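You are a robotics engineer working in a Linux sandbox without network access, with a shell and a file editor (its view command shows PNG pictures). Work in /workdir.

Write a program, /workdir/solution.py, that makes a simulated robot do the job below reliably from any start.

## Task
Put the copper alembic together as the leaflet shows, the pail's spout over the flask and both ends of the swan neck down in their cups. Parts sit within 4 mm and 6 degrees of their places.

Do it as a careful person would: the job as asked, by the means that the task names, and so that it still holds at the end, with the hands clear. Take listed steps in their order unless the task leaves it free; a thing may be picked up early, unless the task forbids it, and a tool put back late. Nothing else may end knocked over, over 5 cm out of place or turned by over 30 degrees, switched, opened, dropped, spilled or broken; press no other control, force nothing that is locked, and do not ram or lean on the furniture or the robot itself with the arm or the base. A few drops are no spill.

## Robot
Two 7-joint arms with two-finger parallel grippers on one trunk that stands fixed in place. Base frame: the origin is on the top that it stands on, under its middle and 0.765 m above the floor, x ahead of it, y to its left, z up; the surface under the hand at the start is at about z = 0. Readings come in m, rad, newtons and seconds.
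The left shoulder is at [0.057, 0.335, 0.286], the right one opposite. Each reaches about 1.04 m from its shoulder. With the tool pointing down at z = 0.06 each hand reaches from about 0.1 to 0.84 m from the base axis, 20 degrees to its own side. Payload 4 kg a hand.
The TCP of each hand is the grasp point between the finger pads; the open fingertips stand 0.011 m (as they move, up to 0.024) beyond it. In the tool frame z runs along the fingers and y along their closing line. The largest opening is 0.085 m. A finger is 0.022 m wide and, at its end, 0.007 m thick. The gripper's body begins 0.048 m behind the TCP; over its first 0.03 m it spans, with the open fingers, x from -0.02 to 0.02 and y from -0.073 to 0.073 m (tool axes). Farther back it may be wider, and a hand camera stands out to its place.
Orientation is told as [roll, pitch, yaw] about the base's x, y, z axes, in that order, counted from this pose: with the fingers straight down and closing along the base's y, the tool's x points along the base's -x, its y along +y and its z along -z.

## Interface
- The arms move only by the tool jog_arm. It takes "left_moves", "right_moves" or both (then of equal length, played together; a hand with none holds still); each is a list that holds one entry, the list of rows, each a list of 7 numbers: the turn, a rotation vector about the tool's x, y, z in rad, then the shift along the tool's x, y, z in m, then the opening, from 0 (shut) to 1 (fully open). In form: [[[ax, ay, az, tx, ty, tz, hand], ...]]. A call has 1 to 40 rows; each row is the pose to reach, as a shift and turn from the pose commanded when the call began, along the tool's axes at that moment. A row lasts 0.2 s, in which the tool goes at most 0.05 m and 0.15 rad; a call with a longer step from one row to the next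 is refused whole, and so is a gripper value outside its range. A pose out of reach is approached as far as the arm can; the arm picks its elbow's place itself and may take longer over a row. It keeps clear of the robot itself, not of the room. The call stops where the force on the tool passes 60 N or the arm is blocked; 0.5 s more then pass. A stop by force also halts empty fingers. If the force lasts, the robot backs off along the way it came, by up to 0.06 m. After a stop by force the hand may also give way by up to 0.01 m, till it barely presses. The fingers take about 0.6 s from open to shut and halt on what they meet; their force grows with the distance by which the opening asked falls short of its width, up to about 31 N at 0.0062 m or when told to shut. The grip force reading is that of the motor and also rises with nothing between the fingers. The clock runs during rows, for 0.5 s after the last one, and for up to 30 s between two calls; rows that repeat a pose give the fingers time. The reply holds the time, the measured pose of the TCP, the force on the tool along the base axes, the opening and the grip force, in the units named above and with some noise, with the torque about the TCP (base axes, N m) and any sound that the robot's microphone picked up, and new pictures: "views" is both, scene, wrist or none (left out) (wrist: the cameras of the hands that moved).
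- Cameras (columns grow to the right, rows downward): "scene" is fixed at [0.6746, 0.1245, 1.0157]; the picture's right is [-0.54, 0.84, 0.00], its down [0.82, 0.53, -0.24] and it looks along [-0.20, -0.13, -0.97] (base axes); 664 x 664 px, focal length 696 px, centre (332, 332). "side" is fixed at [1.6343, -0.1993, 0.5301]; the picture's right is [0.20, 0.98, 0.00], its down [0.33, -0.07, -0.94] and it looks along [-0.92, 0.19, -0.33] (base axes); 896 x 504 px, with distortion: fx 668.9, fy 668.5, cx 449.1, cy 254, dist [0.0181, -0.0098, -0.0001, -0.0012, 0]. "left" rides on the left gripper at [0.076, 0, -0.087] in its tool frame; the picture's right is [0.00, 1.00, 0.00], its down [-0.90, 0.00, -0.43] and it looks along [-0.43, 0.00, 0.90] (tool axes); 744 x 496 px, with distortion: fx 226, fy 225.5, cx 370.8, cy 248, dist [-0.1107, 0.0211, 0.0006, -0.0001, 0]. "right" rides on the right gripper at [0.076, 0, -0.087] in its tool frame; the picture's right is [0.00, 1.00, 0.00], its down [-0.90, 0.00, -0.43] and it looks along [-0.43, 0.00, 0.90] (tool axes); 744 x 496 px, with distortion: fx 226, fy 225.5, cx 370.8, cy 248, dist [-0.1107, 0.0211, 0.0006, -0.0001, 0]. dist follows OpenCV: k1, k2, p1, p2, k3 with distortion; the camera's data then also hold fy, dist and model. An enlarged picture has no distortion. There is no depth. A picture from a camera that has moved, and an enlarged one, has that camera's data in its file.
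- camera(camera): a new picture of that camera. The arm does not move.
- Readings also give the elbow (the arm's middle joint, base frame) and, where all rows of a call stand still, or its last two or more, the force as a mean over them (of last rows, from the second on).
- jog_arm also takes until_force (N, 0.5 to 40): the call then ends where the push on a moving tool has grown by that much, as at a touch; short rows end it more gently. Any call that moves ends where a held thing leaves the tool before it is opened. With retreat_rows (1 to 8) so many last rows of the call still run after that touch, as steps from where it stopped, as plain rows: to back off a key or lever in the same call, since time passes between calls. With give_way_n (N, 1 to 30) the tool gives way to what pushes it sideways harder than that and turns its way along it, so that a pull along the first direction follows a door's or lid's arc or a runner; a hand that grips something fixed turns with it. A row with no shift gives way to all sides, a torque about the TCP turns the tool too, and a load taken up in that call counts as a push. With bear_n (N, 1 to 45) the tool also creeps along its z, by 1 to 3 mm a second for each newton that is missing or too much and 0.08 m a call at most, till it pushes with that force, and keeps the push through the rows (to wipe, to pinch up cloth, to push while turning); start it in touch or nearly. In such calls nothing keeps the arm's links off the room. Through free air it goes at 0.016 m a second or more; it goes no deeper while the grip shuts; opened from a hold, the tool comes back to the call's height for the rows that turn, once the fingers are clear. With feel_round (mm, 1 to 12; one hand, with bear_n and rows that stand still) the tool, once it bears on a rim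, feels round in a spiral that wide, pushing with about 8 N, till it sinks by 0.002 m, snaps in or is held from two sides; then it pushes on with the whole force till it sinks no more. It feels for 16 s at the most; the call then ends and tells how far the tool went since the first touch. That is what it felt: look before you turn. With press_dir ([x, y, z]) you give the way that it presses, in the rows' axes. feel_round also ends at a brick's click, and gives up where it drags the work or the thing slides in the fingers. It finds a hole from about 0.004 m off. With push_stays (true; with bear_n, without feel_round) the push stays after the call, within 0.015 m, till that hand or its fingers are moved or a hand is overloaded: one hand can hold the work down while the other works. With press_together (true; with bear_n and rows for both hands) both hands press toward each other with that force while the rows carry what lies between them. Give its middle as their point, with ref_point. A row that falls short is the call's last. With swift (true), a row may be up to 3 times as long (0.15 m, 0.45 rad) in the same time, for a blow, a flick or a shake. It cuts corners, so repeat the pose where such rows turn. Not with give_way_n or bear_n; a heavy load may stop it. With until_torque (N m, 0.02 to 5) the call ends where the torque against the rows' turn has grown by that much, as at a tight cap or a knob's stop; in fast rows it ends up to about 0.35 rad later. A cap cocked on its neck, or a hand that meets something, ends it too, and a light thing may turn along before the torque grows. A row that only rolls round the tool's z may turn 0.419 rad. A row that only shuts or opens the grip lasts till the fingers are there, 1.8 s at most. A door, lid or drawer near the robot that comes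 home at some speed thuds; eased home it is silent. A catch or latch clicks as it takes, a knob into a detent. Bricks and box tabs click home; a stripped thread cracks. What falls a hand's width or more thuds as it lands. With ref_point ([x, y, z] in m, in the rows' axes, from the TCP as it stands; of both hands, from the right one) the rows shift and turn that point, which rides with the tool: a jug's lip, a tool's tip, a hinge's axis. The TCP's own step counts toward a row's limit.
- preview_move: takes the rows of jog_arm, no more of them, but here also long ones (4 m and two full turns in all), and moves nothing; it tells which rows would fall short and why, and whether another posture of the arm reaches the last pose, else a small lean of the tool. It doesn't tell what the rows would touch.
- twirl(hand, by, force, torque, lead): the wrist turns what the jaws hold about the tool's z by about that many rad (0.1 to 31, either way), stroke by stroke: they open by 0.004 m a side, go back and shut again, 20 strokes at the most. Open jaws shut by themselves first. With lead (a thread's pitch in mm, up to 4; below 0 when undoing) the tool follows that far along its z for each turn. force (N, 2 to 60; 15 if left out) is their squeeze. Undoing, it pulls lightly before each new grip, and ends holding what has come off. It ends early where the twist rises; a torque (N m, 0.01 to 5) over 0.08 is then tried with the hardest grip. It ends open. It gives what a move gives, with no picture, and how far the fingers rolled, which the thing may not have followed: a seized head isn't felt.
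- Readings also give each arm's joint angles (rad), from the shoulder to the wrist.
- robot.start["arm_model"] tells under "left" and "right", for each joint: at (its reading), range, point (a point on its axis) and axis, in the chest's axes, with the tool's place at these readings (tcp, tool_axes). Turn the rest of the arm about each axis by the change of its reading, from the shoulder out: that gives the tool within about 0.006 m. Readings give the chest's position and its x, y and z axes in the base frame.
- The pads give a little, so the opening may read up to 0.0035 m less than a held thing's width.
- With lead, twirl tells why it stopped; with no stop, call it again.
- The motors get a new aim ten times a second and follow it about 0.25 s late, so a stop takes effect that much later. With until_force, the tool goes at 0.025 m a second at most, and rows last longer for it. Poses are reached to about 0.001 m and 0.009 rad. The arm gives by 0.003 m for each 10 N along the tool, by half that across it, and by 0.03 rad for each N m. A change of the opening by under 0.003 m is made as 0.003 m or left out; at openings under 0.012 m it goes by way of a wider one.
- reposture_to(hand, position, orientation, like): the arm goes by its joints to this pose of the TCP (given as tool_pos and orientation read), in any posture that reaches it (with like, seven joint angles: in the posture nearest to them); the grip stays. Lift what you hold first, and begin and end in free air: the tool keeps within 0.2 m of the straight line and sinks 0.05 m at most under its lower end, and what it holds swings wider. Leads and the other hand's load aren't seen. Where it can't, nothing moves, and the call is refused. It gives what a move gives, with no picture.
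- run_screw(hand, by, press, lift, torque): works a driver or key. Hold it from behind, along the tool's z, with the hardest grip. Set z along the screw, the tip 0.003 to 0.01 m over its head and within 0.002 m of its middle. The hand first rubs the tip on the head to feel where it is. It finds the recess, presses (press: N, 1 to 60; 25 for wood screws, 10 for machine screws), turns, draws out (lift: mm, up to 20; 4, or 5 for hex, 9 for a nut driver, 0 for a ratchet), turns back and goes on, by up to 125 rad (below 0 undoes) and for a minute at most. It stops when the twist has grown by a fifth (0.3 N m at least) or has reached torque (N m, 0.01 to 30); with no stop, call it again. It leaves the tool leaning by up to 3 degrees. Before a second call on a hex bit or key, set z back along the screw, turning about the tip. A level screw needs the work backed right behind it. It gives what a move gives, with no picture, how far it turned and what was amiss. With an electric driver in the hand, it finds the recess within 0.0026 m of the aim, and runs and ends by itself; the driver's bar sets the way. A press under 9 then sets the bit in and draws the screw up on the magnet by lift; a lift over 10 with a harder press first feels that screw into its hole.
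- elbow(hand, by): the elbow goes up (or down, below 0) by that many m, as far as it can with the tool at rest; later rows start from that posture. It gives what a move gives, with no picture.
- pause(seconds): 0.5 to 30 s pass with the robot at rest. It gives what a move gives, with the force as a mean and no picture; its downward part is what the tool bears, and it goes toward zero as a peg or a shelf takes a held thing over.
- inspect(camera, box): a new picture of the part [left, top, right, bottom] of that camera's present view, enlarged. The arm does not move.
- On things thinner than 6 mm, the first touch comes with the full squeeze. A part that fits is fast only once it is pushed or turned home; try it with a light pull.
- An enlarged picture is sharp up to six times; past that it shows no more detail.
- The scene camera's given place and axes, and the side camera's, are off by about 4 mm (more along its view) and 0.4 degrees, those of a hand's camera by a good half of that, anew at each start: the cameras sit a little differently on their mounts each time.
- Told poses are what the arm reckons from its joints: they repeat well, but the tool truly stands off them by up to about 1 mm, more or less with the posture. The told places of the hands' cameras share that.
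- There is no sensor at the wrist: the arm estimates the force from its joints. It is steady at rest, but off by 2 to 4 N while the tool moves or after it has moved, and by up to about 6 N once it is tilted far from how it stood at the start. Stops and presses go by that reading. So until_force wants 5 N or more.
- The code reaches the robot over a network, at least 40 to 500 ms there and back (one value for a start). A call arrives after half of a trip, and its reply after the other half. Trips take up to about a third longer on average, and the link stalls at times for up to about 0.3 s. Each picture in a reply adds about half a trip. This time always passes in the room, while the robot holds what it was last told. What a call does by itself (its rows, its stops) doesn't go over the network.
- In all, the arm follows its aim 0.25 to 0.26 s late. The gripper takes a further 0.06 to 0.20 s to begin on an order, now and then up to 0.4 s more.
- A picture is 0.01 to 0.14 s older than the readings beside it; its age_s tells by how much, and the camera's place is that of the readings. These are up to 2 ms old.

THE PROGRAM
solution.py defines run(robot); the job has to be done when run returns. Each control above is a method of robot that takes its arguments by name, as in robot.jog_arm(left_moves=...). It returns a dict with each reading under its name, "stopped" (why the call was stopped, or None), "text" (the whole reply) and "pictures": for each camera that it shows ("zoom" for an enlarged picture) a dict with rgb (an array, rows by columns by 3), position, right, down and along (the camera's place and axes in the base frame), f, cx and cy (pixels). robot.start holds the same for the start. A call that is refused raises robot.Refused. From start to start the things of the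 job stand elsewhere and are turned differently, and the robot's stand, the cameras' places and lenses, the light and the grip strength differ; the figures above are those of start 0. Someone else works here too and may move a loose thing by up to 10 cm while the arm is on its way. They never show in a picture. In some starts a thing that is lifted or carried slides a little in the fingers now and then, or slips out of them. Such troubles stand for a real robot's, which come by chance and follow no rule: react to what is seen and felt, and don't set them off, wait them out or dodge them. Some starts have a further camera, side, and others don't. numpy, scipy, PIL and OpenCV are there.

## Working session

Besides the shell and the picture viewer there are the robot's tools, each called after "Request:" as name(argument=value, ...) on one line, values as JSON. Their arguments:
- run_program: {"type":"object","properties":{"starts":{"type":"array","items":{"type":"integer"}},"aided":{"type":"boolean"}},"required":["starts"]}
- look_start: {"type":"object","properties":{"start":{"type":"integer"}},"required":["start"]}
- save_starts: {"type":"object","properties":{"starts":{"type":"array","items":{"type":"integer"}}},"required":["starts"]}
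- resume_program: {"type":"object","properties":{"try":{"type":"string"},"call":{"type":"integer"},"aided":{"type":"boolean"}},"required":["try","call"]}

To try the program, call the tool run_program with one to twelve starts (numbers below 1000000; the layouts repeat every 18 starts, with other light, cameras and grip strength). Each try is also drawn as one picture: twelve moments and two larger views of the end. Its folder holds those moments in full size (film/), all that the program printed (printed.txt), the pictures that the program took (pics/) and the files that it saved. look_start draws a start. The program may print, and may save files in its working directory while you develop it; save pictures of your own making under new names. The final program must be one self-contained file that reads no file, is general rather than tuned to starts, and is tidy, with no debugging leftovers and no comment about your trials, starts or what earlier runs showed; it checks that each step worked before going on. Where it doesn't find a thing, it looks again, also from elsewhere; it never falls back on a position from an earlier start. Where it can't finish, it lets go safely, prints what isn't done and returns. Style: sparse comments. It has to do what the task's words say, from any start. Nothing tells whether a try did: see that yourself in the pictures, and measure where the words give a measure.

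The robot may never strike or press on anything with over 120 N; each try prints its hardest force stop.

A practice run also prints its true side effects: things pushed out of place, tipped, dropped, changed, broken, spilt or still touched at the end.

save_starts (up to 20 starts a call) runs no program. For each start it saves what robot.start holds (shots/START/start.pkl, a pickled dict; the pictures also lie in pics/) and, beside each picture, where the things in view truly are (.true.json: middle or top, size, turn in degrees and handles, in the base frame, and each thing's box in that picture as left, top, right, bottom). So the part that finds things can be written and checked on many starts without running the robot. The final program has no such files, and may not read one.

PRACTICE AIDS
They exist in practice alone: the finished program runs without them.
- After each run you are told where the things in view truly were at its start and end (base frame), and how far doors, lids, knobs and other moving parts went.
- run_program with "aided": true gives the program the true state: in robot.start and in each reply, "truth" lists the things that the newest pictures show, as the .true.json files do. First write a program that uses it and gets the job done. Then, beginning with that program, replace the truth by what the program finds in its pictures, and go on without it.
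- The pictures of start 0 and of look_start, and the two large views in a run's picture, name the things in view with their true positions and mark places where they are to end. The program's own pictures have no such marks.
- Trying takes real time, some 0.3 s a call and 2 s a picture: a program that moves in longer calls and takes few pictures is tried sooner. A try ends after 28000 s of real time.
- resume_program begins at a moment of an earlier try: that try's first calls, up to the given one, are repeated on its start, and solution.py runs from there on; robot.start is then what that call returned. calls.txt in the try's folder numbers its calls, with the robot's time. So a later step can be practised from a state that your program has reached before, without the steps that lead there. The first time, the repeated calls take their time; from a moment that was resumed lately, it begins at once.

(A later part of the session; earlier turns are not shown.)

```bash
cd /workdir && cat src/00_head.py src/10_shapes.py src/20_parts.py src/30_fit.py
```

```text
"""Builds the table alembic from its ten parts, in the order of the leaflet.

The parts are found and measured by laying models of their outlines over the pictures.
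Grips and ways are chosen with a model of the hand and of what stands around it.
"""
from dataclasses import dataclass, replace
from functools import cache, cached_property
from itertools import islice

import cv2
import numpy as np
from scipy import ndimage
from scipy.spatial.transform import Rotation

MM = 0.001
UP = np.array([0.0, 0.0, 1.0])


def unit(v):
    return v / np.maximum(np.linalg.norm(v, axis=-1, keepdims=True), 1e-12)


def wrap(angle):
    return (angle + np.pi) % (2 * np.pi) - np.pi


def turn(vector):
    return Rotation.from_rotvec(vector).as_matrix()


def turn_of(matrix):
    return Rotation.from_matrix(matrix).as_rotvec()


def bearing(angle):
    return np.array([np.cos(angle), np.sin(angle), 0.0])


class Pose:
    def __init__(self, p=(0, 0, 0), R=None):
        self.p = np.array(p, float)
        self.R = np.eye(3) if R is None else R

    def __matmul__(self, other):
        return Pose(self.out(other.p), self.R @ other.R)

    def inv(self):
        return Pose(-self.p @ self.R, self.R.T)

    def out(self, points):
        return np.asarray(points) @ self.R.T + self.p

    def into(self, points):
        return (np.asarray(points) - self.p) @ self.R

    def moved(self, shift):
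        return Pose(self.p + shift, self.R)

    def spun(self, angle):
        return Pose(self.p, self.R @ turn(angle * UP))

    def toward(self, other, share):
        return Pose(self.p + share * (other.p - self.p), turn(share * turn_of(other.R @ self.R.T)) @ self.R)

    @property
    def yaw(self):
        return np.arctan2(self.R[1, 0], self.R[0, 0])

    @property
    def lean(self):
        return np.arccos(np.clip(self.R[2, 2], -1, 1))


def apart(a, b):
    """The distance and the angle between two poses."""
    return np.array([np.linalg.norm(a.p - b.p), np.arccos(np.clip((np.sum(a.R * b.R) - 1) / 2, -1, 1))])


# ---------------------------------------------------------------- shapes

class Turned:
    """A solid of revolution. Its profile (radius, height in mm) runs counter-clockwise."""
    CELL, MARGIN = 0.2 * MM, 4 * MM

    def __init__(self, profile, creases=(), at=0.0, clear=False):
        self.profile = np.array(profile, float) * MM
        self.at = np.array([at * MM, 0, 0])
        self.clear = clear
        self.crease = np.array([corner in creases for corner in profile])
        self.side = np.roll(self.profile, -1, 0) - self.profile
        self.normal = unit(self.side[:, ::-1] * [1, -1])
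        self.corner = np.array([0, self.profile[:, 1].min() - self.MARGIN])
        cells = (self.profile - self.corner) / self.CELL
        size = (cells.max(0) + self.MARGIN / self.CELL).astype(int)
        mask = np.zeros(size[::-1], np.uint8)
        cv2.fillPoly(mask, [np.round(cells * 16).astype(np.int32)], 1, shift=4)
        self.deep = ndimage.distance_transform_edt(mask) * self.CELL > 0.5 * MM

    def edges(self, eye, spacing):
        eye = eye - self.at
        points, tangents = [np.zeros((0, 3))], [np.zeros((0, 3))]
        for k, (r, z) in enumerate(self.profile):
            if r > 0:
                angle = np.linspace(0, 2 * np.pi, max(16, int(2 * np.pi * r / spacing)), False)
                radial = np.stack([np.cos(angle), np.sin(angle), 0 * angle], 1)
                facing = [n[0] * (radial @ eye - r) + n[1] * (eye[2] - z) > 0
                          for n in self.normal[[k - 1, k]]]
                keep = (facing[0] | facing[1]) if self.crease[k] else (facing[0] ^ facing[1])
                points.append((radial * r + z * UP)[keep])
                tangents.append(np.cross(UP, radial)[keep])
            n, length = self.normal[k], np.linalg.norm(self.side[k])
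            if n[0] > 0.05 and length > spacing:
                cosine = (r - n[1] * (eye[2] - z) / n[0]) / max(np.hypot(*eye[:2]), 1e-6)
                if abs(cosine) < 1:
                    count = int(length / spacing)
                    line = self.profile[k] + np.outer((np.arange(count) + 0.5) / count, self.side[k])
                    for sign in (-1, 1):
                        frame = np.array([bearing(np.arctan2(eye[1], eye[0]) + sign * np.arccos(cosine)), UP])
                        points.append(line @ frame)
                        tangents.append(np.tile(self.side[k] / length @ frame, (count, 1)))
        return np.vstack(points) + self.at, np.vstack(tangents)

    def hides(self, points, eye):
        if self.clear:
            return np.zeros(len(points), bool)
        start, way = points - self.at, unit(eye - points)
        low, high = self.profile.min(0), self.profile.max(0)
        middle, radius = UP * (low[1] + high[1]) / 2, np.hypot(high[0], (high[1] - low[1]) / 2)
        nearest = np.sum((middle - start) * way, 1)
        near = np.linalg.norm(start + nearest[:, None] * way - middle, axis=1) < radius
        steps = nearest[near, None] + np.arange(-radius, radius, 0.9 * MM)
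        ray = start[near, None] + steps[..., None] * way[near, None]
        column = np.minimum(np.hypot(ray[..., 0], ray[..., 1]) / self.CELL, self.deep.shape[1] - 1)
        row = np.clip((ray[..., 2] - self.corner[1]) / self.CELL, 0, self.deep.shape[0] - 1)
        ahead = (steps > 0) & (steps < np.linalg.norm(eye - points[near], axis=1)[:, None])
        near[near] = (self.deep[np.rint(row).astype(int), np.rint(column).astype(int)] & ahead).any(1)
        return near

    def skin(self, spacing):
        rings = []
        for corner, side in zip(self.profile, self.side):
            for share in np.linspace(0, 1, int(np.linalg.norm(side) / spacing) + 1, False):
                r, z = corner + share * side
                angle = np.linspace(0, 2 * np.pi, int(2 * np.pi * r / spacing) + 1, False)
                rings.append(np.stack([r * np.cos(angle), r * np.sin(angle), z + 0 * angle], 1))
        return np.vstack(rings) + self.at


class Tube:
    """A round tube along a path (x, y, z in mm)."""

    def __init__(self, path, radius):
        path = np.array(path, float) * MM
        run = np.r_[0, np.cumsum(np.linalg.norm(np.diff(path, axis=0), axis=1))]
        stations = np.arange(0, run[-1], MM)
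        self.core = np.stack([np.interp(stations, run, path[:, k]) for k in range(3)], 1)
        self.tangent = unit(np.gradient(self.core, axis=0))
        self.radius = radius * MM

    def edges(self, eye, spacing):
        every = max(1, int(round(spacing / MM)))
        core, tangent = self.core[::every], self.tangent[::every]
        across = np.cross(tangent, unit(eye - core))
        keep = np.linalg.norm(across, axis=1) > 0.25
        core, tangent, across = core[keep], tangent[keep], unit(across[keep]) * self.radius
        return np.vstack([core + across, core - across]), np.vstack([tangent, tangent])

    def hides(self, points, eye):
        way, core = unit(eye - points), self.core[::2]
        along = way @ core.T - np.sum(way * points, 1)[:, None]
        apart = np.sum(points ** 2, 1)[:, None] + np.sum(core ** 2, 1) - 2 * points @ core.T
        return ((apart - along ** 2 < (0.85 * self.radius) ** 2) & (along > self.radius)).any(1)

    def skin(self, spacing):
        ball = unit(np.indices((3, 3, 3)).reshape(3, -1).T - 1.0) * self.radius
        return (self.core[::max(1, int(spacing / MM)), None] + ball).reshape(-1, 3)


class Block:
    """A box, given by its middle and half sizes in mm."""

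    def __init__(self, middle, half, turned=(0, 0, 0)):
        self.pose = Pose(np.array(middle) * MM, turn(turned))
        self.half = np.array(half) * MM

    def edges(self, eye, spacing):
        eye = self.pose.into(eye)
        points, tangents = [np.zeros((0, 3))], [np.zeros((0, 3))]
        for a, b, c in ((0, 1, 2), (1, 2, 0), (2, 0, 1)):
            line = np.arange(spacing / 2 - self.half[a], self.half[a], spacing)
            for sb, sc in ((1, 1), (1, -1), (-1, 1), (-1, -1)):
                if (sb * eye[b] > self.half[b]) != (sc * eye[c] > self.half[c]):
                    edge = np.zeros((len(line), 3))
                    edge[:, a], edge[:, b], edge[:, c] = line, sb * self.half[b], sc * self.half[c]
                    points.append(edge)
                    tangents.append(np.tile(np.eye(3)[a], (len(line), 1)))
        return self.pose.out(np.vstack(points)), np.vstack(tangents) @ self.pose.R.T

    def hides(self, points, eye):
        start = self.pose.into(points)
        way = self.pose.into(eye) - start + 1e-12
        half = self.half - 0.4 * MM
        a, b = (-half - start) / way, (half - start) / way
        return np.maximum(np.minimum(a, b).max(1), 0) < np.minimum(np.maximum(a, b).min(1), 1)

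    def contains(self, points):
        return (np.abs(self.pose.into(points)) < self.half).all(1)

    def skin(self, spacing):
        lines = [np.linspace(-h, h, int(2 * h / spacing) + 2) for h in self.half]
        grid = np.stack(np.meshgrid(*lines), -1).reshape(-1, 3)
        return self.pose.out(grid[(np.abs(grid) > self.half - 1e-9).any(1)])


def hidden(points, eye, things):
    """Which of the points the things, pairs of pieces and pose, hide from the eye."""
    result = np.zeros(len(points), bool)
    for pieces, pose in things:
        local, local_eye = pose.into(points), pose.into(eye)
        for piece in pieces:
            result[~result] = piece.hides(local[~result], local_eye)
    return result


def cup(top):
    return [(10, top - 0.5), (9.6, top), (7.5, top), (5.3, top - 2.2), (5.3, top - 12), (0, top - 12)]


def ring(inner, outer, low, high, at=0.0):
    profile = [(inner, low), (outer, low), (outer, high), (inner + 1.1, high), (inner, high - 1.1)]
    return Turned(profile, profile[2:], at)


def ferrule(at, tip):
    profile = [(0, 0), (2.8, 0), (4.5, 3), (4.5, 10), (7.5, 10), (7.5, 19), (0, 19)]
    return Turned([(r, z + tip) for r, z in profile], [(7.5, 19 + tip)], at)


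def post(at, top):
    return Turned([(0, -4), (10.3, -4), (10.3, top), (0, top)], [(10.3, top)], at)


def helix(radius, low, high, turns):
    angle = np.linspace(0, 2 * np.pi * turns, 200)
    return list(zip(radius * np.cos(angle), radius * np.sin(angle), np.linspace(low, high, 200)))


INNER_RING, OUTER_RING = ring(20.7, 23.9, 18, 21.6, -68), ring(38.7, 43, 18, 22, -68)
SMALL_RING = ring(18.6, 21.9, 18, 21.8, 102)
DISH = Turned([(0, 88), (34, 88), (34, 98), (30.6, 98), (29.5, 97), (29.5, 92), (0, 92)], [(34, 98), (30.6, 98)], 44)
SPOUT = Tube([(29, 0, 14), (52, 0, 12.4), (55.5, 0, 11.2), (58, 0, 8), (58, 0, 4)], 2.6)
BARS = [Block((*(36 * bearing(a)[:2]), 26.5), (2, 4, 17.5), a * UP) for a in np.radians(range(0, 360, 60))]
HELIX = Tube(helix(23, 2.5, 57, 5), 2.5)
LEAD = Tube([(23, 0, 57), (17.1, 11, 60.5), (5.9, 7.7, 62.5), (0, 0, 70), (0, 0, 84)], 2.5)
TRAY = [Block((side * 117, 0, 6.3), (2.4, 149.4, 6.3)) for side in (1, -1)] + [
    Block((0, side * 147, 6.3), (119.4, 2.4, 6.3)) for side in (1, -1)] + [Block((0, 0, 4), (116, 146, 4))]

SHAPES = dict(
    stand=[INNER_RING, OUTER_RING, SMALL_RING, DISH, Block((0, 0, 9), (130, 60, 9))],
    burner=[Turned([(0, 0), (18.5, 0), (20, 2), (20, 20), (16, 25), (7, 27), (7, 32), (2.8, 32), (2.8, 39), (0, 39)],
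                   [(7, 32), (2.8, 39)])],
    brazier=[Turned([(35, 0), (37, 0), (38, 1), (38, 9), (35, 9)]),
             Turned([(34, 44), (38, 44), (38, 58), (35.7, 58), (34, 56.4)]), *BARS],
    boiler=[Turned([(0, 0), (30.5, 0), (33.5, 3), (33.5, 8), (39, 8), (45, 20), (47.5, 33), (46.3, 46), (39, 60),
                    (28, 68), (28, 88), (26.8, 88), (25.5, 86), (25.5, 66), (20, 66), (20, 10), (0, 10)],
                   [(28, 88), (26.8, 88), (20, 66)])],
    sieve=[Turned([(0, 0), (23.5, 0), (24.1, 0.6), (24.1, 3), (6, 3), (6, 27.8), (4.8, 29), (0, 29)], [(4.8, 29)])],
    column=[Turned([(0, 20), (21.5, 20), (21.5, 0), (23, 0), (25, 2), (25, 10), (29, 10), (29, 14), (28, 15), (28, 56),
                    (29, 60), (26.8, 60), (25.4, 57.5), (25.4, 44), (0, 44)], [(21.5, 0), (29, 60), (26.8, 60)])],
    helmet=[Turned([(0, 0), (23, 0), (25, 2), (25, 10), (28, 10), (28, 12.5), (26.5, 14), (29.5, 20), (30, 28),
                    (27, 38), (18.5, 46), (10.5, 51), (9, 55), (10, 55)] + cup(68), cup(68)[2:4])],
    flask=[Turned([(0, 0), (16, 0), (18, 2), (18, 28), (15, 37), (8, 44), (8, 54), (9.5, 56), (7, 56), (7, 50),
                   (0, 50)], [(9.5, 56), (7, 56)])],
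    pail=[Turned([(0, 0), (27.5, 0), (29, 1.5), (29, 72), (30, 75), (27.4, 75), (26.4, 72), (26.4, 3), (0, 3)],
                 [(30, 75), (27.4, 75)]), SPOUT],
    coil=[Turned([(0, 84), (8, 84), (10, 87)] + cup(105), cup(105)[2:4]), HELIX, LEAD],
    neck=[ferrule(-56, 64), ferrule(56, 0),
          Tube([(x, 0, z) for x, z in [(-56, 83), (-56, 97), (-54.6, 101.8), (-52, 107.5), (-45, 113.3), (-33, 118.5),
                                       (-27, 119.5), (-21, 118.6), (38, 93.6), (42.5, 90.9), (46.5, 85.7), (54.9, 67),
                                       (56, 62), (56, 19)]], 5.15)],
    rack=[post(-56, 74), post(56, 10)],
    tray=TRAY,
    second_tray=TRAY,
    leaflet=[Block((0, -19, 132.5), (211, 0.6, 152), (-0.511, 0, 0))])

# The logarithms of red to green, of blue to green and of green.
COPPER, BRASS, FELT = (0.52, -0.37, 4.7), (0.31, -0.62, 4.95), (0.08, -0.05, 5.25)
TINTS = dict(stand=(0.33, -0.21, 4.6), tray=FELT, second_tray=FELT, leaflet=(0.1, -0.06, 5.25), boiler=COPPER,
             pail=COPPER, column=(0.53, -0.12, 4.45), helmet=COPPER, brazier=(0.13, -0.04, 4.45), sieve=BRASS,
             burner=BRASS, flask=(0.08, 0.11, 5.0), coil=COPPER, neck=COPPER)


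@dataclass
class Hold:
    """A round place by which a part can be taken when it has fallen over, in mm and degrees."""
    width: float
    height: float
    aside: float = 0.0
    slant: float = 0.0


@dataclass
class Part:
    """How a part is held and where it belongs. Lengths are in mm, heights over its foot."""
    base: str             # what it rests on
    seat: tuple           # its place in the frame of that
    socket: list          # the pieces of the base that receive it
    depth: float          # how far it sinks in
    width: float          # across the grip
    grip: float           # height of the middle of the grip
    floor: float          # the fingers stay above this
    holds: list
    mark: list = None     # the pieces that show how it is turned
    ways: int = 24        # in how many ways round it can be seated


NECK_HOLDS = [Hold(10, 32, 56), Hold(10, 50, 56), Hold(10, 76.4, 50.7, -24), Hold(10, 98.7, 26, -67),
              Hold(10, 106.1, 8.5, -67), Hold(10, 113.5, -9, -67), Hold(10, 93, -56)]
PARTS = dict(
    burner=Part("stand", (-68, 0, 18), [INNER_RING, OUTER_RING], 4, 40, 16, 8, [Hold(40, 12)]),
    brazier=Part("stand", (-68, 0, 18), [OUTER_RING], 4, 76, 47, 30, [Hold(76, 51), Hold(76, 5)], BARS, 6),
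    boiler=Part("brazier", (0, 0, 49), SHAPES["brazier"][:2], 9, 56, 78, 69, [Hold(56, 84)]),
    sieve=Part("boiler", (0, 0, 66), SHAPES["boiler"], 22, 12, 24, 8, [Hold(12, 20), Hold(48, 2)]),
    column=Part("boiler", (0, 0, 78), SHAPES["boiler"], 10, 57, 45, 20, [Hold(57, 36), Hold(57, 20)]),
    helmet=Part("column", (0, 0, 50), SHAPES["column"], 10, 20, 61, 52, [Hold(20, 67), Hold(60, 27), Hold(50, 2)]),
    flask=Part("stand", (102, 0, 18), [SMALL_RING], 4, 36, 21, 9, [Hold(36, 20), Hold(36, 8)]),
    pail=Part("stand", (44, 0, 92), [DISH], 6, 59, 61, 30, [Hold(59, 46), Hold(58, 20)], [SPOUT], 1),
    coil=Part("pail", (0, 0, 3), SHAPES["pail"][:1], 72, 20, 96, 80, [Hold(20, 98), Hold(51, 38)], [LEAD], 1),
    neck=Part("coil", (-56, 0, 95), SHAPES["coil"][:1], 10, 10, 106, 90, NECK_HOLDS, SHAPES["neck"], 1))
FALLEN = 0.6


@cache
def skin(name, spacing):
    return np.vstack([piece.skin(spacing) for piece in SHAPES[name]])


def height_of(name):
    return skin(name, 8 * MM)[:, 2].max()


def middle_of(name):
    return height_of(name) / 2 * UP


def body_of(name):
    """The pieces of a thing that look the same however it is turned, or all of them."""
    return [piece for piece in SHAPES[name] if piece not in (SPOUT, LEAD, *BARS)]


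def stances(name, R, angles):
    """Poses in which a thing rests on a level top over the origin: with that attitude, turned by each angle."""
    lowest = min((piece.skin(2 * MM) @ R[2]).min() for piece in body_of(name))
    first = Pose([*-(R @ middle_of(name))[:2], -lowest], R)
    return [Pose().spun(angle) @ first for angle in angles]


def size_of(name):
    """How far a thing reaches from its middle."""
    return np.linalg.norm(skin(name, 8 * MM) - middle_of(name), axis=1).max()


# ---------------------------------------------------------------- measuring in pictures

def grain(colours, blur=1.0):
    """The edges in a picture, as the cosine and sine of twice the angle of their normals; weak ones count less."""
    dx, dy = (cv2.Scharr(colours, -1, *order, scale=blur / 32) for order in ((1, 0), (0, 1)))
    xx, yy, xy = (np.einsum("ijk,ijk->ij", a, b) for a, b in ((dx, dx), (dy, dy), (dx, dy)))
    return np.dstack([xx - yy, 2 * xy]) / (xx + yy + 120)[..., None]


class View:
    """A picture with its camera, and the things that may stand in its way."""

    def __init__(self, picture, camera=None, screens=()):
        axes = np.stack([picture["right"], picture["down"], picture["along"]], 1)
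        self.camera = camera or Pose(picture["position"], Rotation.from_matrix(axes).as_matrix())
        self.focal = np.array([picture["f"], picture.get("fy", picture["f"])])
        self.centre = np.array([picture["cx"], picture["cy"]]) - 0.5
        self.dist = picture.get("dist", np.zeros(5))
        self.rgb = picture["rgb"]
        self.size = np.array(self.rgb.shape[1::-1])
        self.screens = list(screens)
        self.blurred, self.grains = {}, {}

    def project(self, points):
        local = self.camera.into(points)
        flat = local[..., :2] / np.maximum(local[..., 2:], 1e-3)
        square = np.minimum(np.sum(flat ** 2, -1, keepdims=True), 9)
        return flat * (1 + self.dist[0] * square + self.dist[1] * square ** 2) * self.focal + self.centre

    def shows(self, pixels, margin=2):
        return np.all((pixels > margin) & (pixels < self.size - 1 - margin), -1)

    def scale(self, point):
        """Pixels to the metre around a point."""
        return self.focal[0] / max(self.camera.into(point)[2], 0.02)

    def axes(self, point):
        """Two directions across the line of sight to a point, and that line, as columns."""
        return np.linalg.svd([point - self.camera.p])[2][::-1].T

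    def softened(self, blur):
        blur = max(0.7, round(blur * 2) / 2)
        if blur not in self.blurred:
            self.blurred[blur] = cv2.GaussianBlur(np.sqrt(self.rgb.astype(np.float32) + 20) * 22, (0, 0), blur)
        return self.blurred[blur]

    def grain(self, blur):
        """Its edges, blurred by that many metres at a hand's length."""
        if blur not in self.grains:
            pixels = blur * self.focal[0] / 0.24
            self.grains[blur] = cv2.GaussianBlur(grain(self.softened(pixels / 2), pixels), (0, 0), 0.7 * pixels)
        return self.grains[blur]

    def sample(self, pixels, blur=0.7):
        return cv2.remap(self.softened(blur), np.float32(pixels), None, cv2.INTER_LINEAR,
                         borderMode=cv2.BORDER_REPLICATE)


def outline(view, pieces, pose, spacing, whole=None):
    """The visible edge points of a thing, in its own frame, and their normals in the picture."""
    eye = pose.into(view.camera.p)
    points, tangents = (np.vstack(x) for x in zip(*(piece.edges(eye, spacing) for piece in pieces)))
    total = len(points)
    keep = view.shows(view.project(pose.out(points)), 4)
    keep[keep] = ~hidden(pose.out(points[keep]), view.camera.p, [(whole or pieces, pose)])
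    total -= np.sum(view.shows(view.project(pose.out(points)), 4) & ~keep)
    keep[keep] = ~hidden(pose.out(points[keep]), view.camera.p, view.screens)
    points, tangents = points[keep], tangents[keep]
    along = view.project(pose.out(points + tangents * 0.1 * MM)) - view.project(pose.out(points))
    return points, unit(along[:, ::-1] * [1, -1]), len(points) / max(total, 1)


def slopes(view, pixels, normals, reach, blur):
    """How sharply the colour changes along each normal, at whole pixels within the reach."""
    steps = np.arange(-reach - 1, reach + 2)
    colours = view.sample(pixels[:, None] + steps[:, None] * normals[:, None], blur)
    return np.linalg.norm(colours[:, 2:] - colours[:, :-2], axis=2) / 2


def agreement(view, pixels, normals, blur):
    """From 1 where an edge runs along the outline to -1 where one crosses it."""
    across, along = (np.linalg.norm(view.sample(pixels + way, blur) - view.sample(pixels - way, blur), axis=2)
                     for way in (normals, normals[:, ::-1] * [1, -1]))
    return (across - along) / (across + along + 16 / blur)


@dataclass
class Fit:
    pose: Pose
    match: float = 0.0   # share of the visible outline that lies on an edge
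    seen: float = 0.0    # share of the outline that is in view
    agreement: float = 0.0

    @property
    def evidence(self):
        return self.match + self.agreement


def slide(view, pieces, pose, reach, axes=None):
    """Tries the thing at shifts within the reach, level unless axes are given; gives the best."""
    points, normals, _ = outline(view, pieces, pose, 2 * MM)
    if len(points) < 12:
        return pose
    points = pose.out(points)
    axes = np.eye(3)[:2] if axes is None else np.array(axes)
    scale = view.scale(points.mean(0))
    step = max(reach / 14, 0.7 / scale, 0.3 * MM)
    line = np.arange(-np.ceil(reach / step), np.ceil(reach / step) + 1) * step
    shifts = np.stack(np.meshgrid(*[line] * len(axes)), -1).reshape(-1, len(axes))
    shifts = shifts[np.linalg.norm(shifts, axis=1) <= reach + step / 2] @ axes
    score = agreement(view, view.project(points + shifts[:, None]), normals, max(0.7, 0.5 * step * scale))
    return pose.moved(shifts[np.argmax(score.mean(1))])


def swivel(views, marks, pieces, pose, angles):
    """Turns a standing thing by that one of the angles at which its marks lie best on the edges."""
    def merit(pose):
        total = 0.0
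        for view in views:
            points, normals, _ = outline(view, marks, pose, 2 * MM, pieces)
            if len(points):
                blur = max(0.7, 0.8 * MM * view.scale(pose.p))
                total += np.sum(agreement(view, view.project(pose.out(points))[None], normals, blur) - 0.1)
        return total

    return max((pose.spun(angle) for angle in angles), key=merit)


def refine(views, pieces, pose, freedom, windows=(1.5, 1.0, 0.6, 0.45), pivot=(0, 0, 0), axes=np.eye(3)):
    """Pulls the outline onto the edges. Freedom: how far it may shift (m) and turn (rad), by axis."""
    origin, freedom = pose, np.maximum(freedom, 1e-6)
    offset = np.zeros(6)

    def placed(offset):
        R = turn(axes @ offset[3:]) @ origin.R
        return Pose(origin.out(pivot) + axes @ offset[:3] - R @ pivot, R)

    for window in windows:
        rows, misses, weights, hits, seen, runs = [], [], [], [], [], []
        for view in views:
            scale = view.scale(pose.out(pivot))
            points, normals, share = outline(view, pieces, pose, max(MM, 3 / scale))
            seen.append(share)
            if len(points) < 12:
                continue
            pixels = view.project(pose.out(points))
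            reach = int(max(2.0, window * MM * scale)) + 1
            slope = slopes(view, pixels, normals, reach, max(0.7, 0.12 * MM * scale))
            steps = np.arange(1 - reach, reach)
            peaks = (slope[:, 1:-1] >= slope[:, :-2]) & (slope[:, 1:-1] > slope[:, 2:])
            merit = peaks * np.sqrt(slope[:, 1:-1]) * np.exp(-(steps / reach) ** 2)
            best = merit.argmax(1)
            a, b, c = (slope[np.arange(len(best)), best + k] for k in range(3))
            miss = steps[best] + np.clip(0.5 * (a - c) / np.minimum(a - 2 * b + c, -1e-6), -0.5, 0.5)
            strength = (merit.max(1) > 0) * b ** 2 / (b ** 2 + 16)
            rates = [np.sum((view.project(placed(offset + d).out(points)) - pixels) * normals, 1) / 1e-5
                     for d in np.eye(6) * 1e-5]
            tolerance = max(0.8, 0.3 * MM * scale)
            rows.append(np.stack(rates, 1) / tolerance)
            misses.append(miss / tolerance)
            weights.append(strength)
            hits.append((strength > 0.25) & (np.abs(miss) < tolerance))
            runs.append(agreement(view, pixels[None], normals, max(0.7, 0.2 * MM * scale))[0])
        if not rows:
            return Fit(pose)
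        rows, misses, weights = np.vstack(rows), np.concatenate(misses), np.concatenate(weights)
        change = np.zeros(6)
        for softness in (3 * window, 2 * window, 1.5 * window, 1.5 * window):
            weight = 0.2 * weights / (1 + ((misses - rows @ change) / softness) ** 2) ** 2
            change = np.linalg.solve((rows.T * weight) @ rows + np.diag(freedom ** -2),
                                     (rows.T * weight) @ misses - offset / freedom ** 2)
        offset = offset + change
        pose = placed(offset)
    return Fit(pose, float(np.concatenate(hits).mean()), max(seen), float(np.concatenate(runs).mean()))
```

```bash
cd /workdir && cat src/40_arm.py src/50_room.py
```

```text
# ---------------------------------------------------------------- the arms

OPEN = 0.085
TOLD_ZERO = np.diag([-1.0, 1.0, -1.0])
FINGERS_DOWN = np.diag([1.0, -1.0, -1.0])
UPPER_ARM, FOREARM, WRIST = 0.4208, 0.3143, 0.3097


class Trouble(Exception):
    """A step did not work out."""


class NoWay(Trouble):
    """An arm cannot get there."""


def attitude(heading, tilt=0.0):
    """Fingers down and the camera toward the heading; the tilt swings the fingertips that way."""
    return turn(heading * UP) @ turn([0, -tilt, 0]) @ FINGERS_DOWN


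def fingertip(width):
    """How far the fingertips stand beyond the TCP at this opening."""
    return np.sqrt(0.0575 ** 2 - (width / 2 - 0.0057) ** 2) - 0.0328


def fingers(width):
    def link(side, start, end, broad, thick):
        (y, z), (dy, dz) = np.add(start, end) / 2, np.subtract(end, start)
        return Block((0, side * y, z), (broad, thick, np.hypot(dy, dz) / 2), (-side * np.arctan2(dy, dz), 0, 0))

    half, tip = width / 2 / MM, fingertip(width) / MM
    palm = [Block((0, 0, -87), (19, 37, 25)), Block((0, 0, -55), (18, 19, 7))]
    return palm + [link(side, *shape) for side in (1, -1) for shape in (
        ((half + 3.4, tip - 38), (half + 3.4, tip), 11, 3.4),
        ((half + 10, tip - 40), (half + 9, tip - 8), 7.5, 3),
        ((half + 2, tip - 45), (half + 26, tip - 51), 13.5, 6),
        ((13, -77), (half + 8, tip - 46), 19.5, 6),
        ((58 + 0.12 * half, -68 - 0.53 * half), (half + 25, tip - 46), 13.5, 6.5))]


HAND_BODY = np.vstack([piece.skin(14 * MM) for piece in (
    Turned([(0, -200), (45, -200), (40, -150), (38, -100), (0, -100)]), Block((70, 0, -114), (33, 15, 21)),
    Block((-47, 0, -117), (13, 16, 22)), Block((55, 0, -185), (25, 45, 15)))])


@cache
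def hand_points(width):
    pieces = fingers(width)
    return np.vstack([HAND_BODY] + [piece.skin(7 * MM if piece.half[1] < 4 * MM else 14 * MM) for piece in pieces])


def pad_edges(width):
    """The edges of the finger pads that the hand's own camera sees."""
    lines = np.array([[(11, 1.75, -36), (11, 1.75, -8)], [(11, 6.8, -36), (11, 6.8, -8)],
                      [(-11, 0.2, -36), (-11, 0.2, -8)], [(11, 2.3, -37.9), (11, 6.4, -37.9)],
                      [(-4, 0.25, 0), (4, 0.25, 0)], [(9, 1.7, -0.6), (9, 5.8, -0.6)]])
    lines = lines + np.array([0, width / 2, fingertip(width)]) / MM
    return [Tube(line * [1, side, 1], 0) for line in lines for side in (1, -1)]


class Arm:
    def __init__(self, robot, side):
        self.robot, self.side = robot, side
        self.sign = 1 if side == "left" else -1
        self.shoulder = np.array([0.06, 0.33 * self.sign, 0.286])
        self.rest = Pose((0.27, 0.3 * self.sign, 0.38),
                         turn(-0.35 * self.sign * bearing(0.6 * self.sign)) @ attitude(0.6 * self.sign))
        self.others = np.vstack([np.linspace(self.rest.out(-WRIST * UP), self.rest.p, 7),   # the hand, column and mast
                                 np.linspace(self.shoulder - 0.25 * UP, self.shoulder + 0.15 * UP, 7),
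                                 np.linspace((-0.08, 0, 0), (-0.08, 0, 0.7), 9)]) * [1, -1, 1]
        self.opening, self.halt = OPEN, ""
        self.read(robot.start)
        self.aim = self.pose
        self.whole = robot.start["pictures"][side]
        self.lens = self.pose.inv() @ View(self.whole).camera

    def read(self, reply):
        def told(name):
            return np.array(reply[f"{self.side}_{name}"])

        self.pose = Pose(told("tool_pos"), Rotation.from_euler("xyz", told("orientation")).as_matrix() @ TOLD_ZERO)
        self.width, self.force = float(told("gripper_width")), told("wrist_force")
        self.joints = told("joint angles")

    def posture(self, pose):
        """The joint angles with the elbow up and the middle line of the links; None if out of easy reach
        or too near the rest of the robot."""
        wrist = pose.p - WRIST * pose.R[:, 2]
        x, y, z = wrist - self.shoulder
        span, out, azimuth = np.linalg.norm([x, y, z]), np.hypot(x, y), np.arctan2(y, x)
        if not (0.27 < span < 0.728 and out > 0.12 and x > -0.1 and wrist[2] < 0.77):
            return None
        bend = np.arccos((span ** 2 - UPPER_ARM ** 2 - FOREARM ** 2) / (2 * UPPER_ARM * FOREARM))
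        droop = np.arctan2(out, z) - np.arctan2(FOREARM * np.sin(bend), UPPER_ARM + FOREARM * np.cos(bend))
        along = bearing(azimuth) * np.sin(droop + bend) + UP * np.cos(droop + bend)
        across = bearing(azimuth + np.pi / 2)
        m = np.array([np.cross(across, along), across, along]) @ pose.R
        joints = np.array([-azimuth, droop, 0, bend, np.arctan2(m[1, 2], m[0, 2]), np.arccos(m[2, 2]),
                           np.arctan2(-m[2, 1], m[2, 0])]) * [self.sign, 1, 1, 1, self.sign, 1, self.sign]
        if not (0.25 < joints[5] < 1.95 and abs(joints[4]) < 2.0 and abs(joints[6]) < 2.7):
            return None
        line = np.vstack([np.linspace(wrist - FOREARM * along, wrist, 9), np.linspace(wrist, pose.p, 10)[1:]])
        return (joints, line[:12]) if np.linalg.norm(line[:, None] - self.others, axis=2).min() > 0.21 else None

    def line(self, start, goal, shares):
        """Poses between two others; the hand turns the way round that its wrist allows."""
        ends = []
        for pose in (start, goal):
            swing = unit(np.cross(-UP, pose.R[:, 2])) * np.arccos(np.clip(-pose.R[2, 2], -1, 1))
            outward = np.arctan2(*(pose.p - self.shoulder)[1::-1])
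            heading = outward + wrap(Pose(R=turn(-swing) @ pose.R).yaw - outward)
            ends.append(np.r_[pose.p, turn(-heading * UP) @ swing, heading])
        return [Pose(x[:3], turn(x[6] * UP) @ turn(x[3:6]) @ FINGERS_DOWN)
                for x in ends[0] + np.outer(shares, ends[1] - ends[0])]

    def jog(self, poses, **stops):
        """Goes through the poses, one to a row. Tells whether it got to the end."""
        for first in range(0, len(poses), 40):
            start, chunk = self.aim, poses[first:first + 40]
            rows = [[float(x) for x in (*turn_of(step.R), *step.p, self.opening / OPEN)]
                    for step in (start.inv() @ pose for pose in chunk)]
            reply = self.robot.jog_arm(**{f"{self.side}_moves": [rows]}, views="none", **stops)
            self.read(reply)
            self.aim, way = chunk[-1], chunk[-1].p - start.p
            self.halt = reply["stopped"] or ("out of reach" if "out of reach" in reply["text"] else "")
            if "on the row's line" in self.halt:
                self.aim = start.toward(self.aim, (self.pose.p - start.p) @ way / (way @ way))
            elif self.halt:
                self.aim = self.pose
            if self.halt or max(apart(self.pose, self.aim) / [8 * MM, 0.05]) > 1:
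                return False
        return True

    def paced(self, poses, step):
        """Rows along a chain of poses, easing in and out."""
        times = np.cumsum([0] + [max(apart(a, b) / [step, 0.12]) + 1e-6 for a, b in zip(poses, poses[1:])])
        share = np.linspace(0, 1, int(1.5 * times[-1]) + 3)[1:]
        places = np.interp((3 - 2 * share) * share ** 2 * times[-1], times, np.arange(len(poses))) - 1e-9
        return [poses[int(at)].toward(poses[int(at) + 1], at % 1) for at in places]

    def go(self, goal, step=0.03, **stops):
        return self.jog(self.paced(self.line(self.aim, goal, np.linspace(0, 1, 9)), step), **stops)

    def follow(self, legs, step):
        """Goes up, across and down. The elbow sinks aside as the arm moves, so a long way is made in stages:
        the lower the upper arm, the shorter."""
        rise, across, descent = legs
        care = np.interp(max(self.posture(pose)[0][1] for pose in across[1:]), (0.7, 1.0), (1, 2.5))
        count = int(care * max(sum(map(apart, across, across[1:])) / [0.4, 1.3])) + 1
        cuts = np.linspace(0, len(across) - 1, count + 1).astype(int)
        stages = [[across[first:last + 1]] for first, last in zip(cuts, cuts[1:])]
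        stages[0].insert(0, rise)
        stages[-1].append(descent)
        for stage in stages:
            rows = [row for leg in stage if max(apart(leg[0], leg[-1])) > 0.3 * MM for row in self.paced(leg, step)]
            if not self.jog(rows):
                kind = NoWay if self.halt == "out of reach" else Trouble
                raise kind(f"the {self.side} arm did not arrive ({self.halt or 'it fell short'})")
            self.straighten()

    def grip(self, opening):
        self.opening = min(opening, OPEN)
        self.jog([self.aim] * 3)

    def withdraw(self, shift):
        """Eases the fingers off what they hold, draws back and opens."""
        if self.opening == 0:
            self.grip(self.width + 7 * MM)
        self.go(self.aim.moved(shift))
        self.grip(OPEN)

    def straighten(self, step=0.5):
        """Brings the elbow back up, where the plans expect it, in steps so small that the tool hardly strays.
        This also clears what error the relative moves have gathered."""
        posture, goal = self.posture(self.aim), self.aim
        if posture is None:
            return
        drift = np.abs(posture[0] - self.joints).max()
        for left in range(int(drift / step) + (drift > 0.35 or apart(self.pose, goal)[0] > 1.6 * MM), 0, -1):
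            joints = self.joints + (posture[0] - self.joints) / left
            try:
                self.read(self.robot.reposture_to(
                    hand=self.side, position=goal.p.tolist(), like=joints.tolist(),
                    orientation=Rotation.from_matrix(goal.R @ TOLD_ZERO).as_euler("xyz").tolist()))
            except self.robot.Refused:
                return

    def unwind(self):
        """From any start to the rest pose: up, in toward the shoulder, and the camera to the outside."""
        start = self.pose
        high = np.r_[start.p[:2], max(start.p[2], self.rest.p[2] - 0.02)]
        for goal in (high, self.rest.p):
            self.jog(self.paced([self.aim, Pose(goal, self.aim.R)], 0.03))
        twist = -self.sign * self.joints[6]
        self.jog([self.aim @ Pose(R=turn(twist * share * UP)) for share in np.linspace(0, 1, 16)[1:]])
        self.go(self.rest)
        self.straighten(np.inf)

    def overview(self):
        picture = self.robot.camera(camera=self.side)["pictures"][self.side]
        return View(picture, self.pose @ self.lens, [(fingers(self.width), self.pose)])

    def view(self, points, screens=()):
        """An enlarged picture from the hand's camera that takes in the points."""
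        camera = self.pose @ self.lens
        whole = View(self.whole, camera)
        pixels = np.clip(whole.project(points), 0, whole.size)
        middle = (pixels.min(0) + pixels.max(0)) / 2
        half = np.maximum(np.ptp(pixels, axis=0) / 2 + 8, whole.size / 12)
        box = np.clip([middle - half, middle + half], 0, whole.size).astype(int).ravel().tolist()
        picture = self.robot.inspect(camera=self.side, box=box)["pictures"]["zoom"]
        return View(picture, camera, [(fingers(self.width), self.pose), *screens])

    def calibrate(self):
        """Finds how the camera really sits on the hand, from where it sees the finger pads."""
        edges = pad_edges(self.width)
        view = self.view(self.pose.out(np.vstack([edge.core for edge in edges]) * [2, 1.2, 1]))
        view.screens, view.camera = [], self.lens
        pose = slide(view, edges, slide(view, edges, Pose(), 15 * MM, np.eye(3)), 3 * MM, np.eye(3))
        fit = refine([view], edges, pose, [3 * MM] * 3 + [0.004] * 3, (0.8, 0.6, 0.4))
        if fit.evidence > 1:
            self.lens = fit.pose.inv() @ self.lens


# ---------------------------------------------------------------- room to move

class Room:
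    """What stands on the table, as heights within growing distances of each spot."""
    CORNER, CELL, CELLS = np.array([-0.1, -0.8]), 2 * MM, np.array([620, 800])
    RINGS = np.array([0, 2, 4, 6, 10, 14, 20, 28, 38, 50, 66, 90]) * MM
    LINK = 0.05
    BUNCH = [0.17, 0.26, 0.45, 0.52], [0.09, 0.16, 0.15, 0.0]

    def __init__(self, things, flowers):
        self.flowers = flowers
        layer = np.zeros(self.CELLS, np.float32)
        for name, pose in things.items():
            points = pose.out(skin(name, 1.8 * MM))
            np.maximum.at(layer, self.cells(points), points[:, 2])
        layers = []
        for growth in np.rint(np.diff(self.RINGS) / self.CELL).astype(int):
            layer = cv2.dilate(layer, cv2.getStructuringElement(cv2.MORPH_ELLIPSE, (2 * growth + 1,) * 2))
            layers.append(layer)
        self.heights = np.dstack(layers)

    def cells(self, points):
        return tuple(np.clip((points[:, :2] - self.CORNER) / self.CELL, 0, self.CELLS - 1).astype(int).T)

    def clearance(self, points):
        over = np.maximum(points[:, 2:] - self.heights[self.cells(points)], 0)
        return np.hypot(self.RINGS[:-1] + MM, over).min(1)

    def taken(self, points):
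        """The share of a thing's ground that others stand on."""
        return np.mean(self.heights[(*self.cells(points), 0)] > points[:, 2].min() + 7 * MM)

    def sunk(self, points):
        """The share of a thing that would lie inside others."""
        return np.mean(self.heights[(*self.cells(points), 0)] > points[:, 2] + 7 * MM)

    def off_flowers(self, points):
        if self.flowers is None:
            return np.ones(len(points))
        aside = np.linalg.norm(points[:, :2] - self.flowers, axis=1) - np.interp(points[:, 2], *self.BUNCH)
        return np.maximum(aside, points[:, 2] - self.BUNCH[0][-1])

    def strain(self, arm, pose, body):
        """How hard a pose is on the arm and how little room it leaves around the points that ride on the tool."""
        posture = arm.posture(pose)
        if posture is None:
            return np.inf
        points, (joints, links) = pose.out(body), posture
        wanted = 4 * MM + 0.1 * np.linalg.norm(body, axis=1)
        room = np.r_[np.minimum(self.clearance(points) / wanted, self.off_flowers(points) / 0.03),
                     (np.minimum(self.clearance(links), self.off_flowers(links)) - self.LINK) / 0.03]
        if room.min() < 0.2:
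            return np.inf
        lack = np.maximum(1 - room, 0) ** 2
        return 4 * lack.max() + 0.3 * lack.sum() + 0.04 * joints[6] ** 2 + 0.03 / joints[3] ** 2

    def lift(self, points, margin):
        """How far the points have to rise to keep the margin."""
        layer = np.searchsorted(self.RINGS[1:], margin - 1e-6)
        return max(0.0, (self.heights[(*self.cells(points), layer)] + margin - points[:, 2]).max())

    def way(self, arm, start, goal, body, lowest=0.0):
        """Legs of poses to the goal: straight up, across like a string drawn over all that is there, and down."""
        length, angle = apart(start, goal)
        shares = np.linspace(0, 1, int(max(length / 0.012, angle / 0.06)) + 3)
        aside = unit(np.cross(UP, goal.p - start.p)) * np.sin(np.pi * shares)[:, None]
        line = arm.line(start, goal, shares)
        for margin, gap, height in dict.fromkeys([(0.02, 0.02, lowest), (0.02, 0.02, 0.0), (0.01, 0.0, 0.0)]):
            for bow in (0, 0.05, -0.05, 0.1, -0.1, 0.17, -0.17, 0.25, -0.25):
                poses = [pose.moved(bow * shift) for pose, shift in zip(line, aside)]
                lifts = taut([max(self.lift(pose.out(body), margin), height - pose.p[2],
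                                  self.lift(pose.out(np.outer([-0.24, -0.28, -WRIST], UP)), margin + 0.046))
                              for pose in poses])
                poses = [pose.moved(lift * UP) for pose, lift in zip(poses, lifts)]
                if all(self.passes(arm, pose, body, gap) for pose in poses[1:]):
                    return [start, poses[0]], poses, [poses[-1], goal]
        raise NoWay(f"the {arm.side} arm has no clear way")

    def has_way(self, arm, start, goal, body):
        try:
            return bool(self.way(arm, start, goal, body))
        except NoWay:
            return False

    def passes(self, arm, pose, body, gap):
        posture = arm.posture(pose)
        return (posture is not None and self.off_flowers(pose.out(body)).min() > gap
                and min(self.off_flowers(posture[1]).min(), self.clearance(posture[1]).min()) > self.LINK + gap / 2)


def taut(heights):
    """The line of a string drawn over evenly spaced heights."""
    held = [0]
    while held[-1] < len(heights) - 1:
        ahead = np.array(heights[held[-1] + 1:]) - heights[held[-1]]
        held.append(held[-1] + 1 + int(np.argmax(ahead / np.arange(1, len(ahead) + 1))))
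    return np.interp(np.arange(len(heights)), held, np.array(heights)[held])
```

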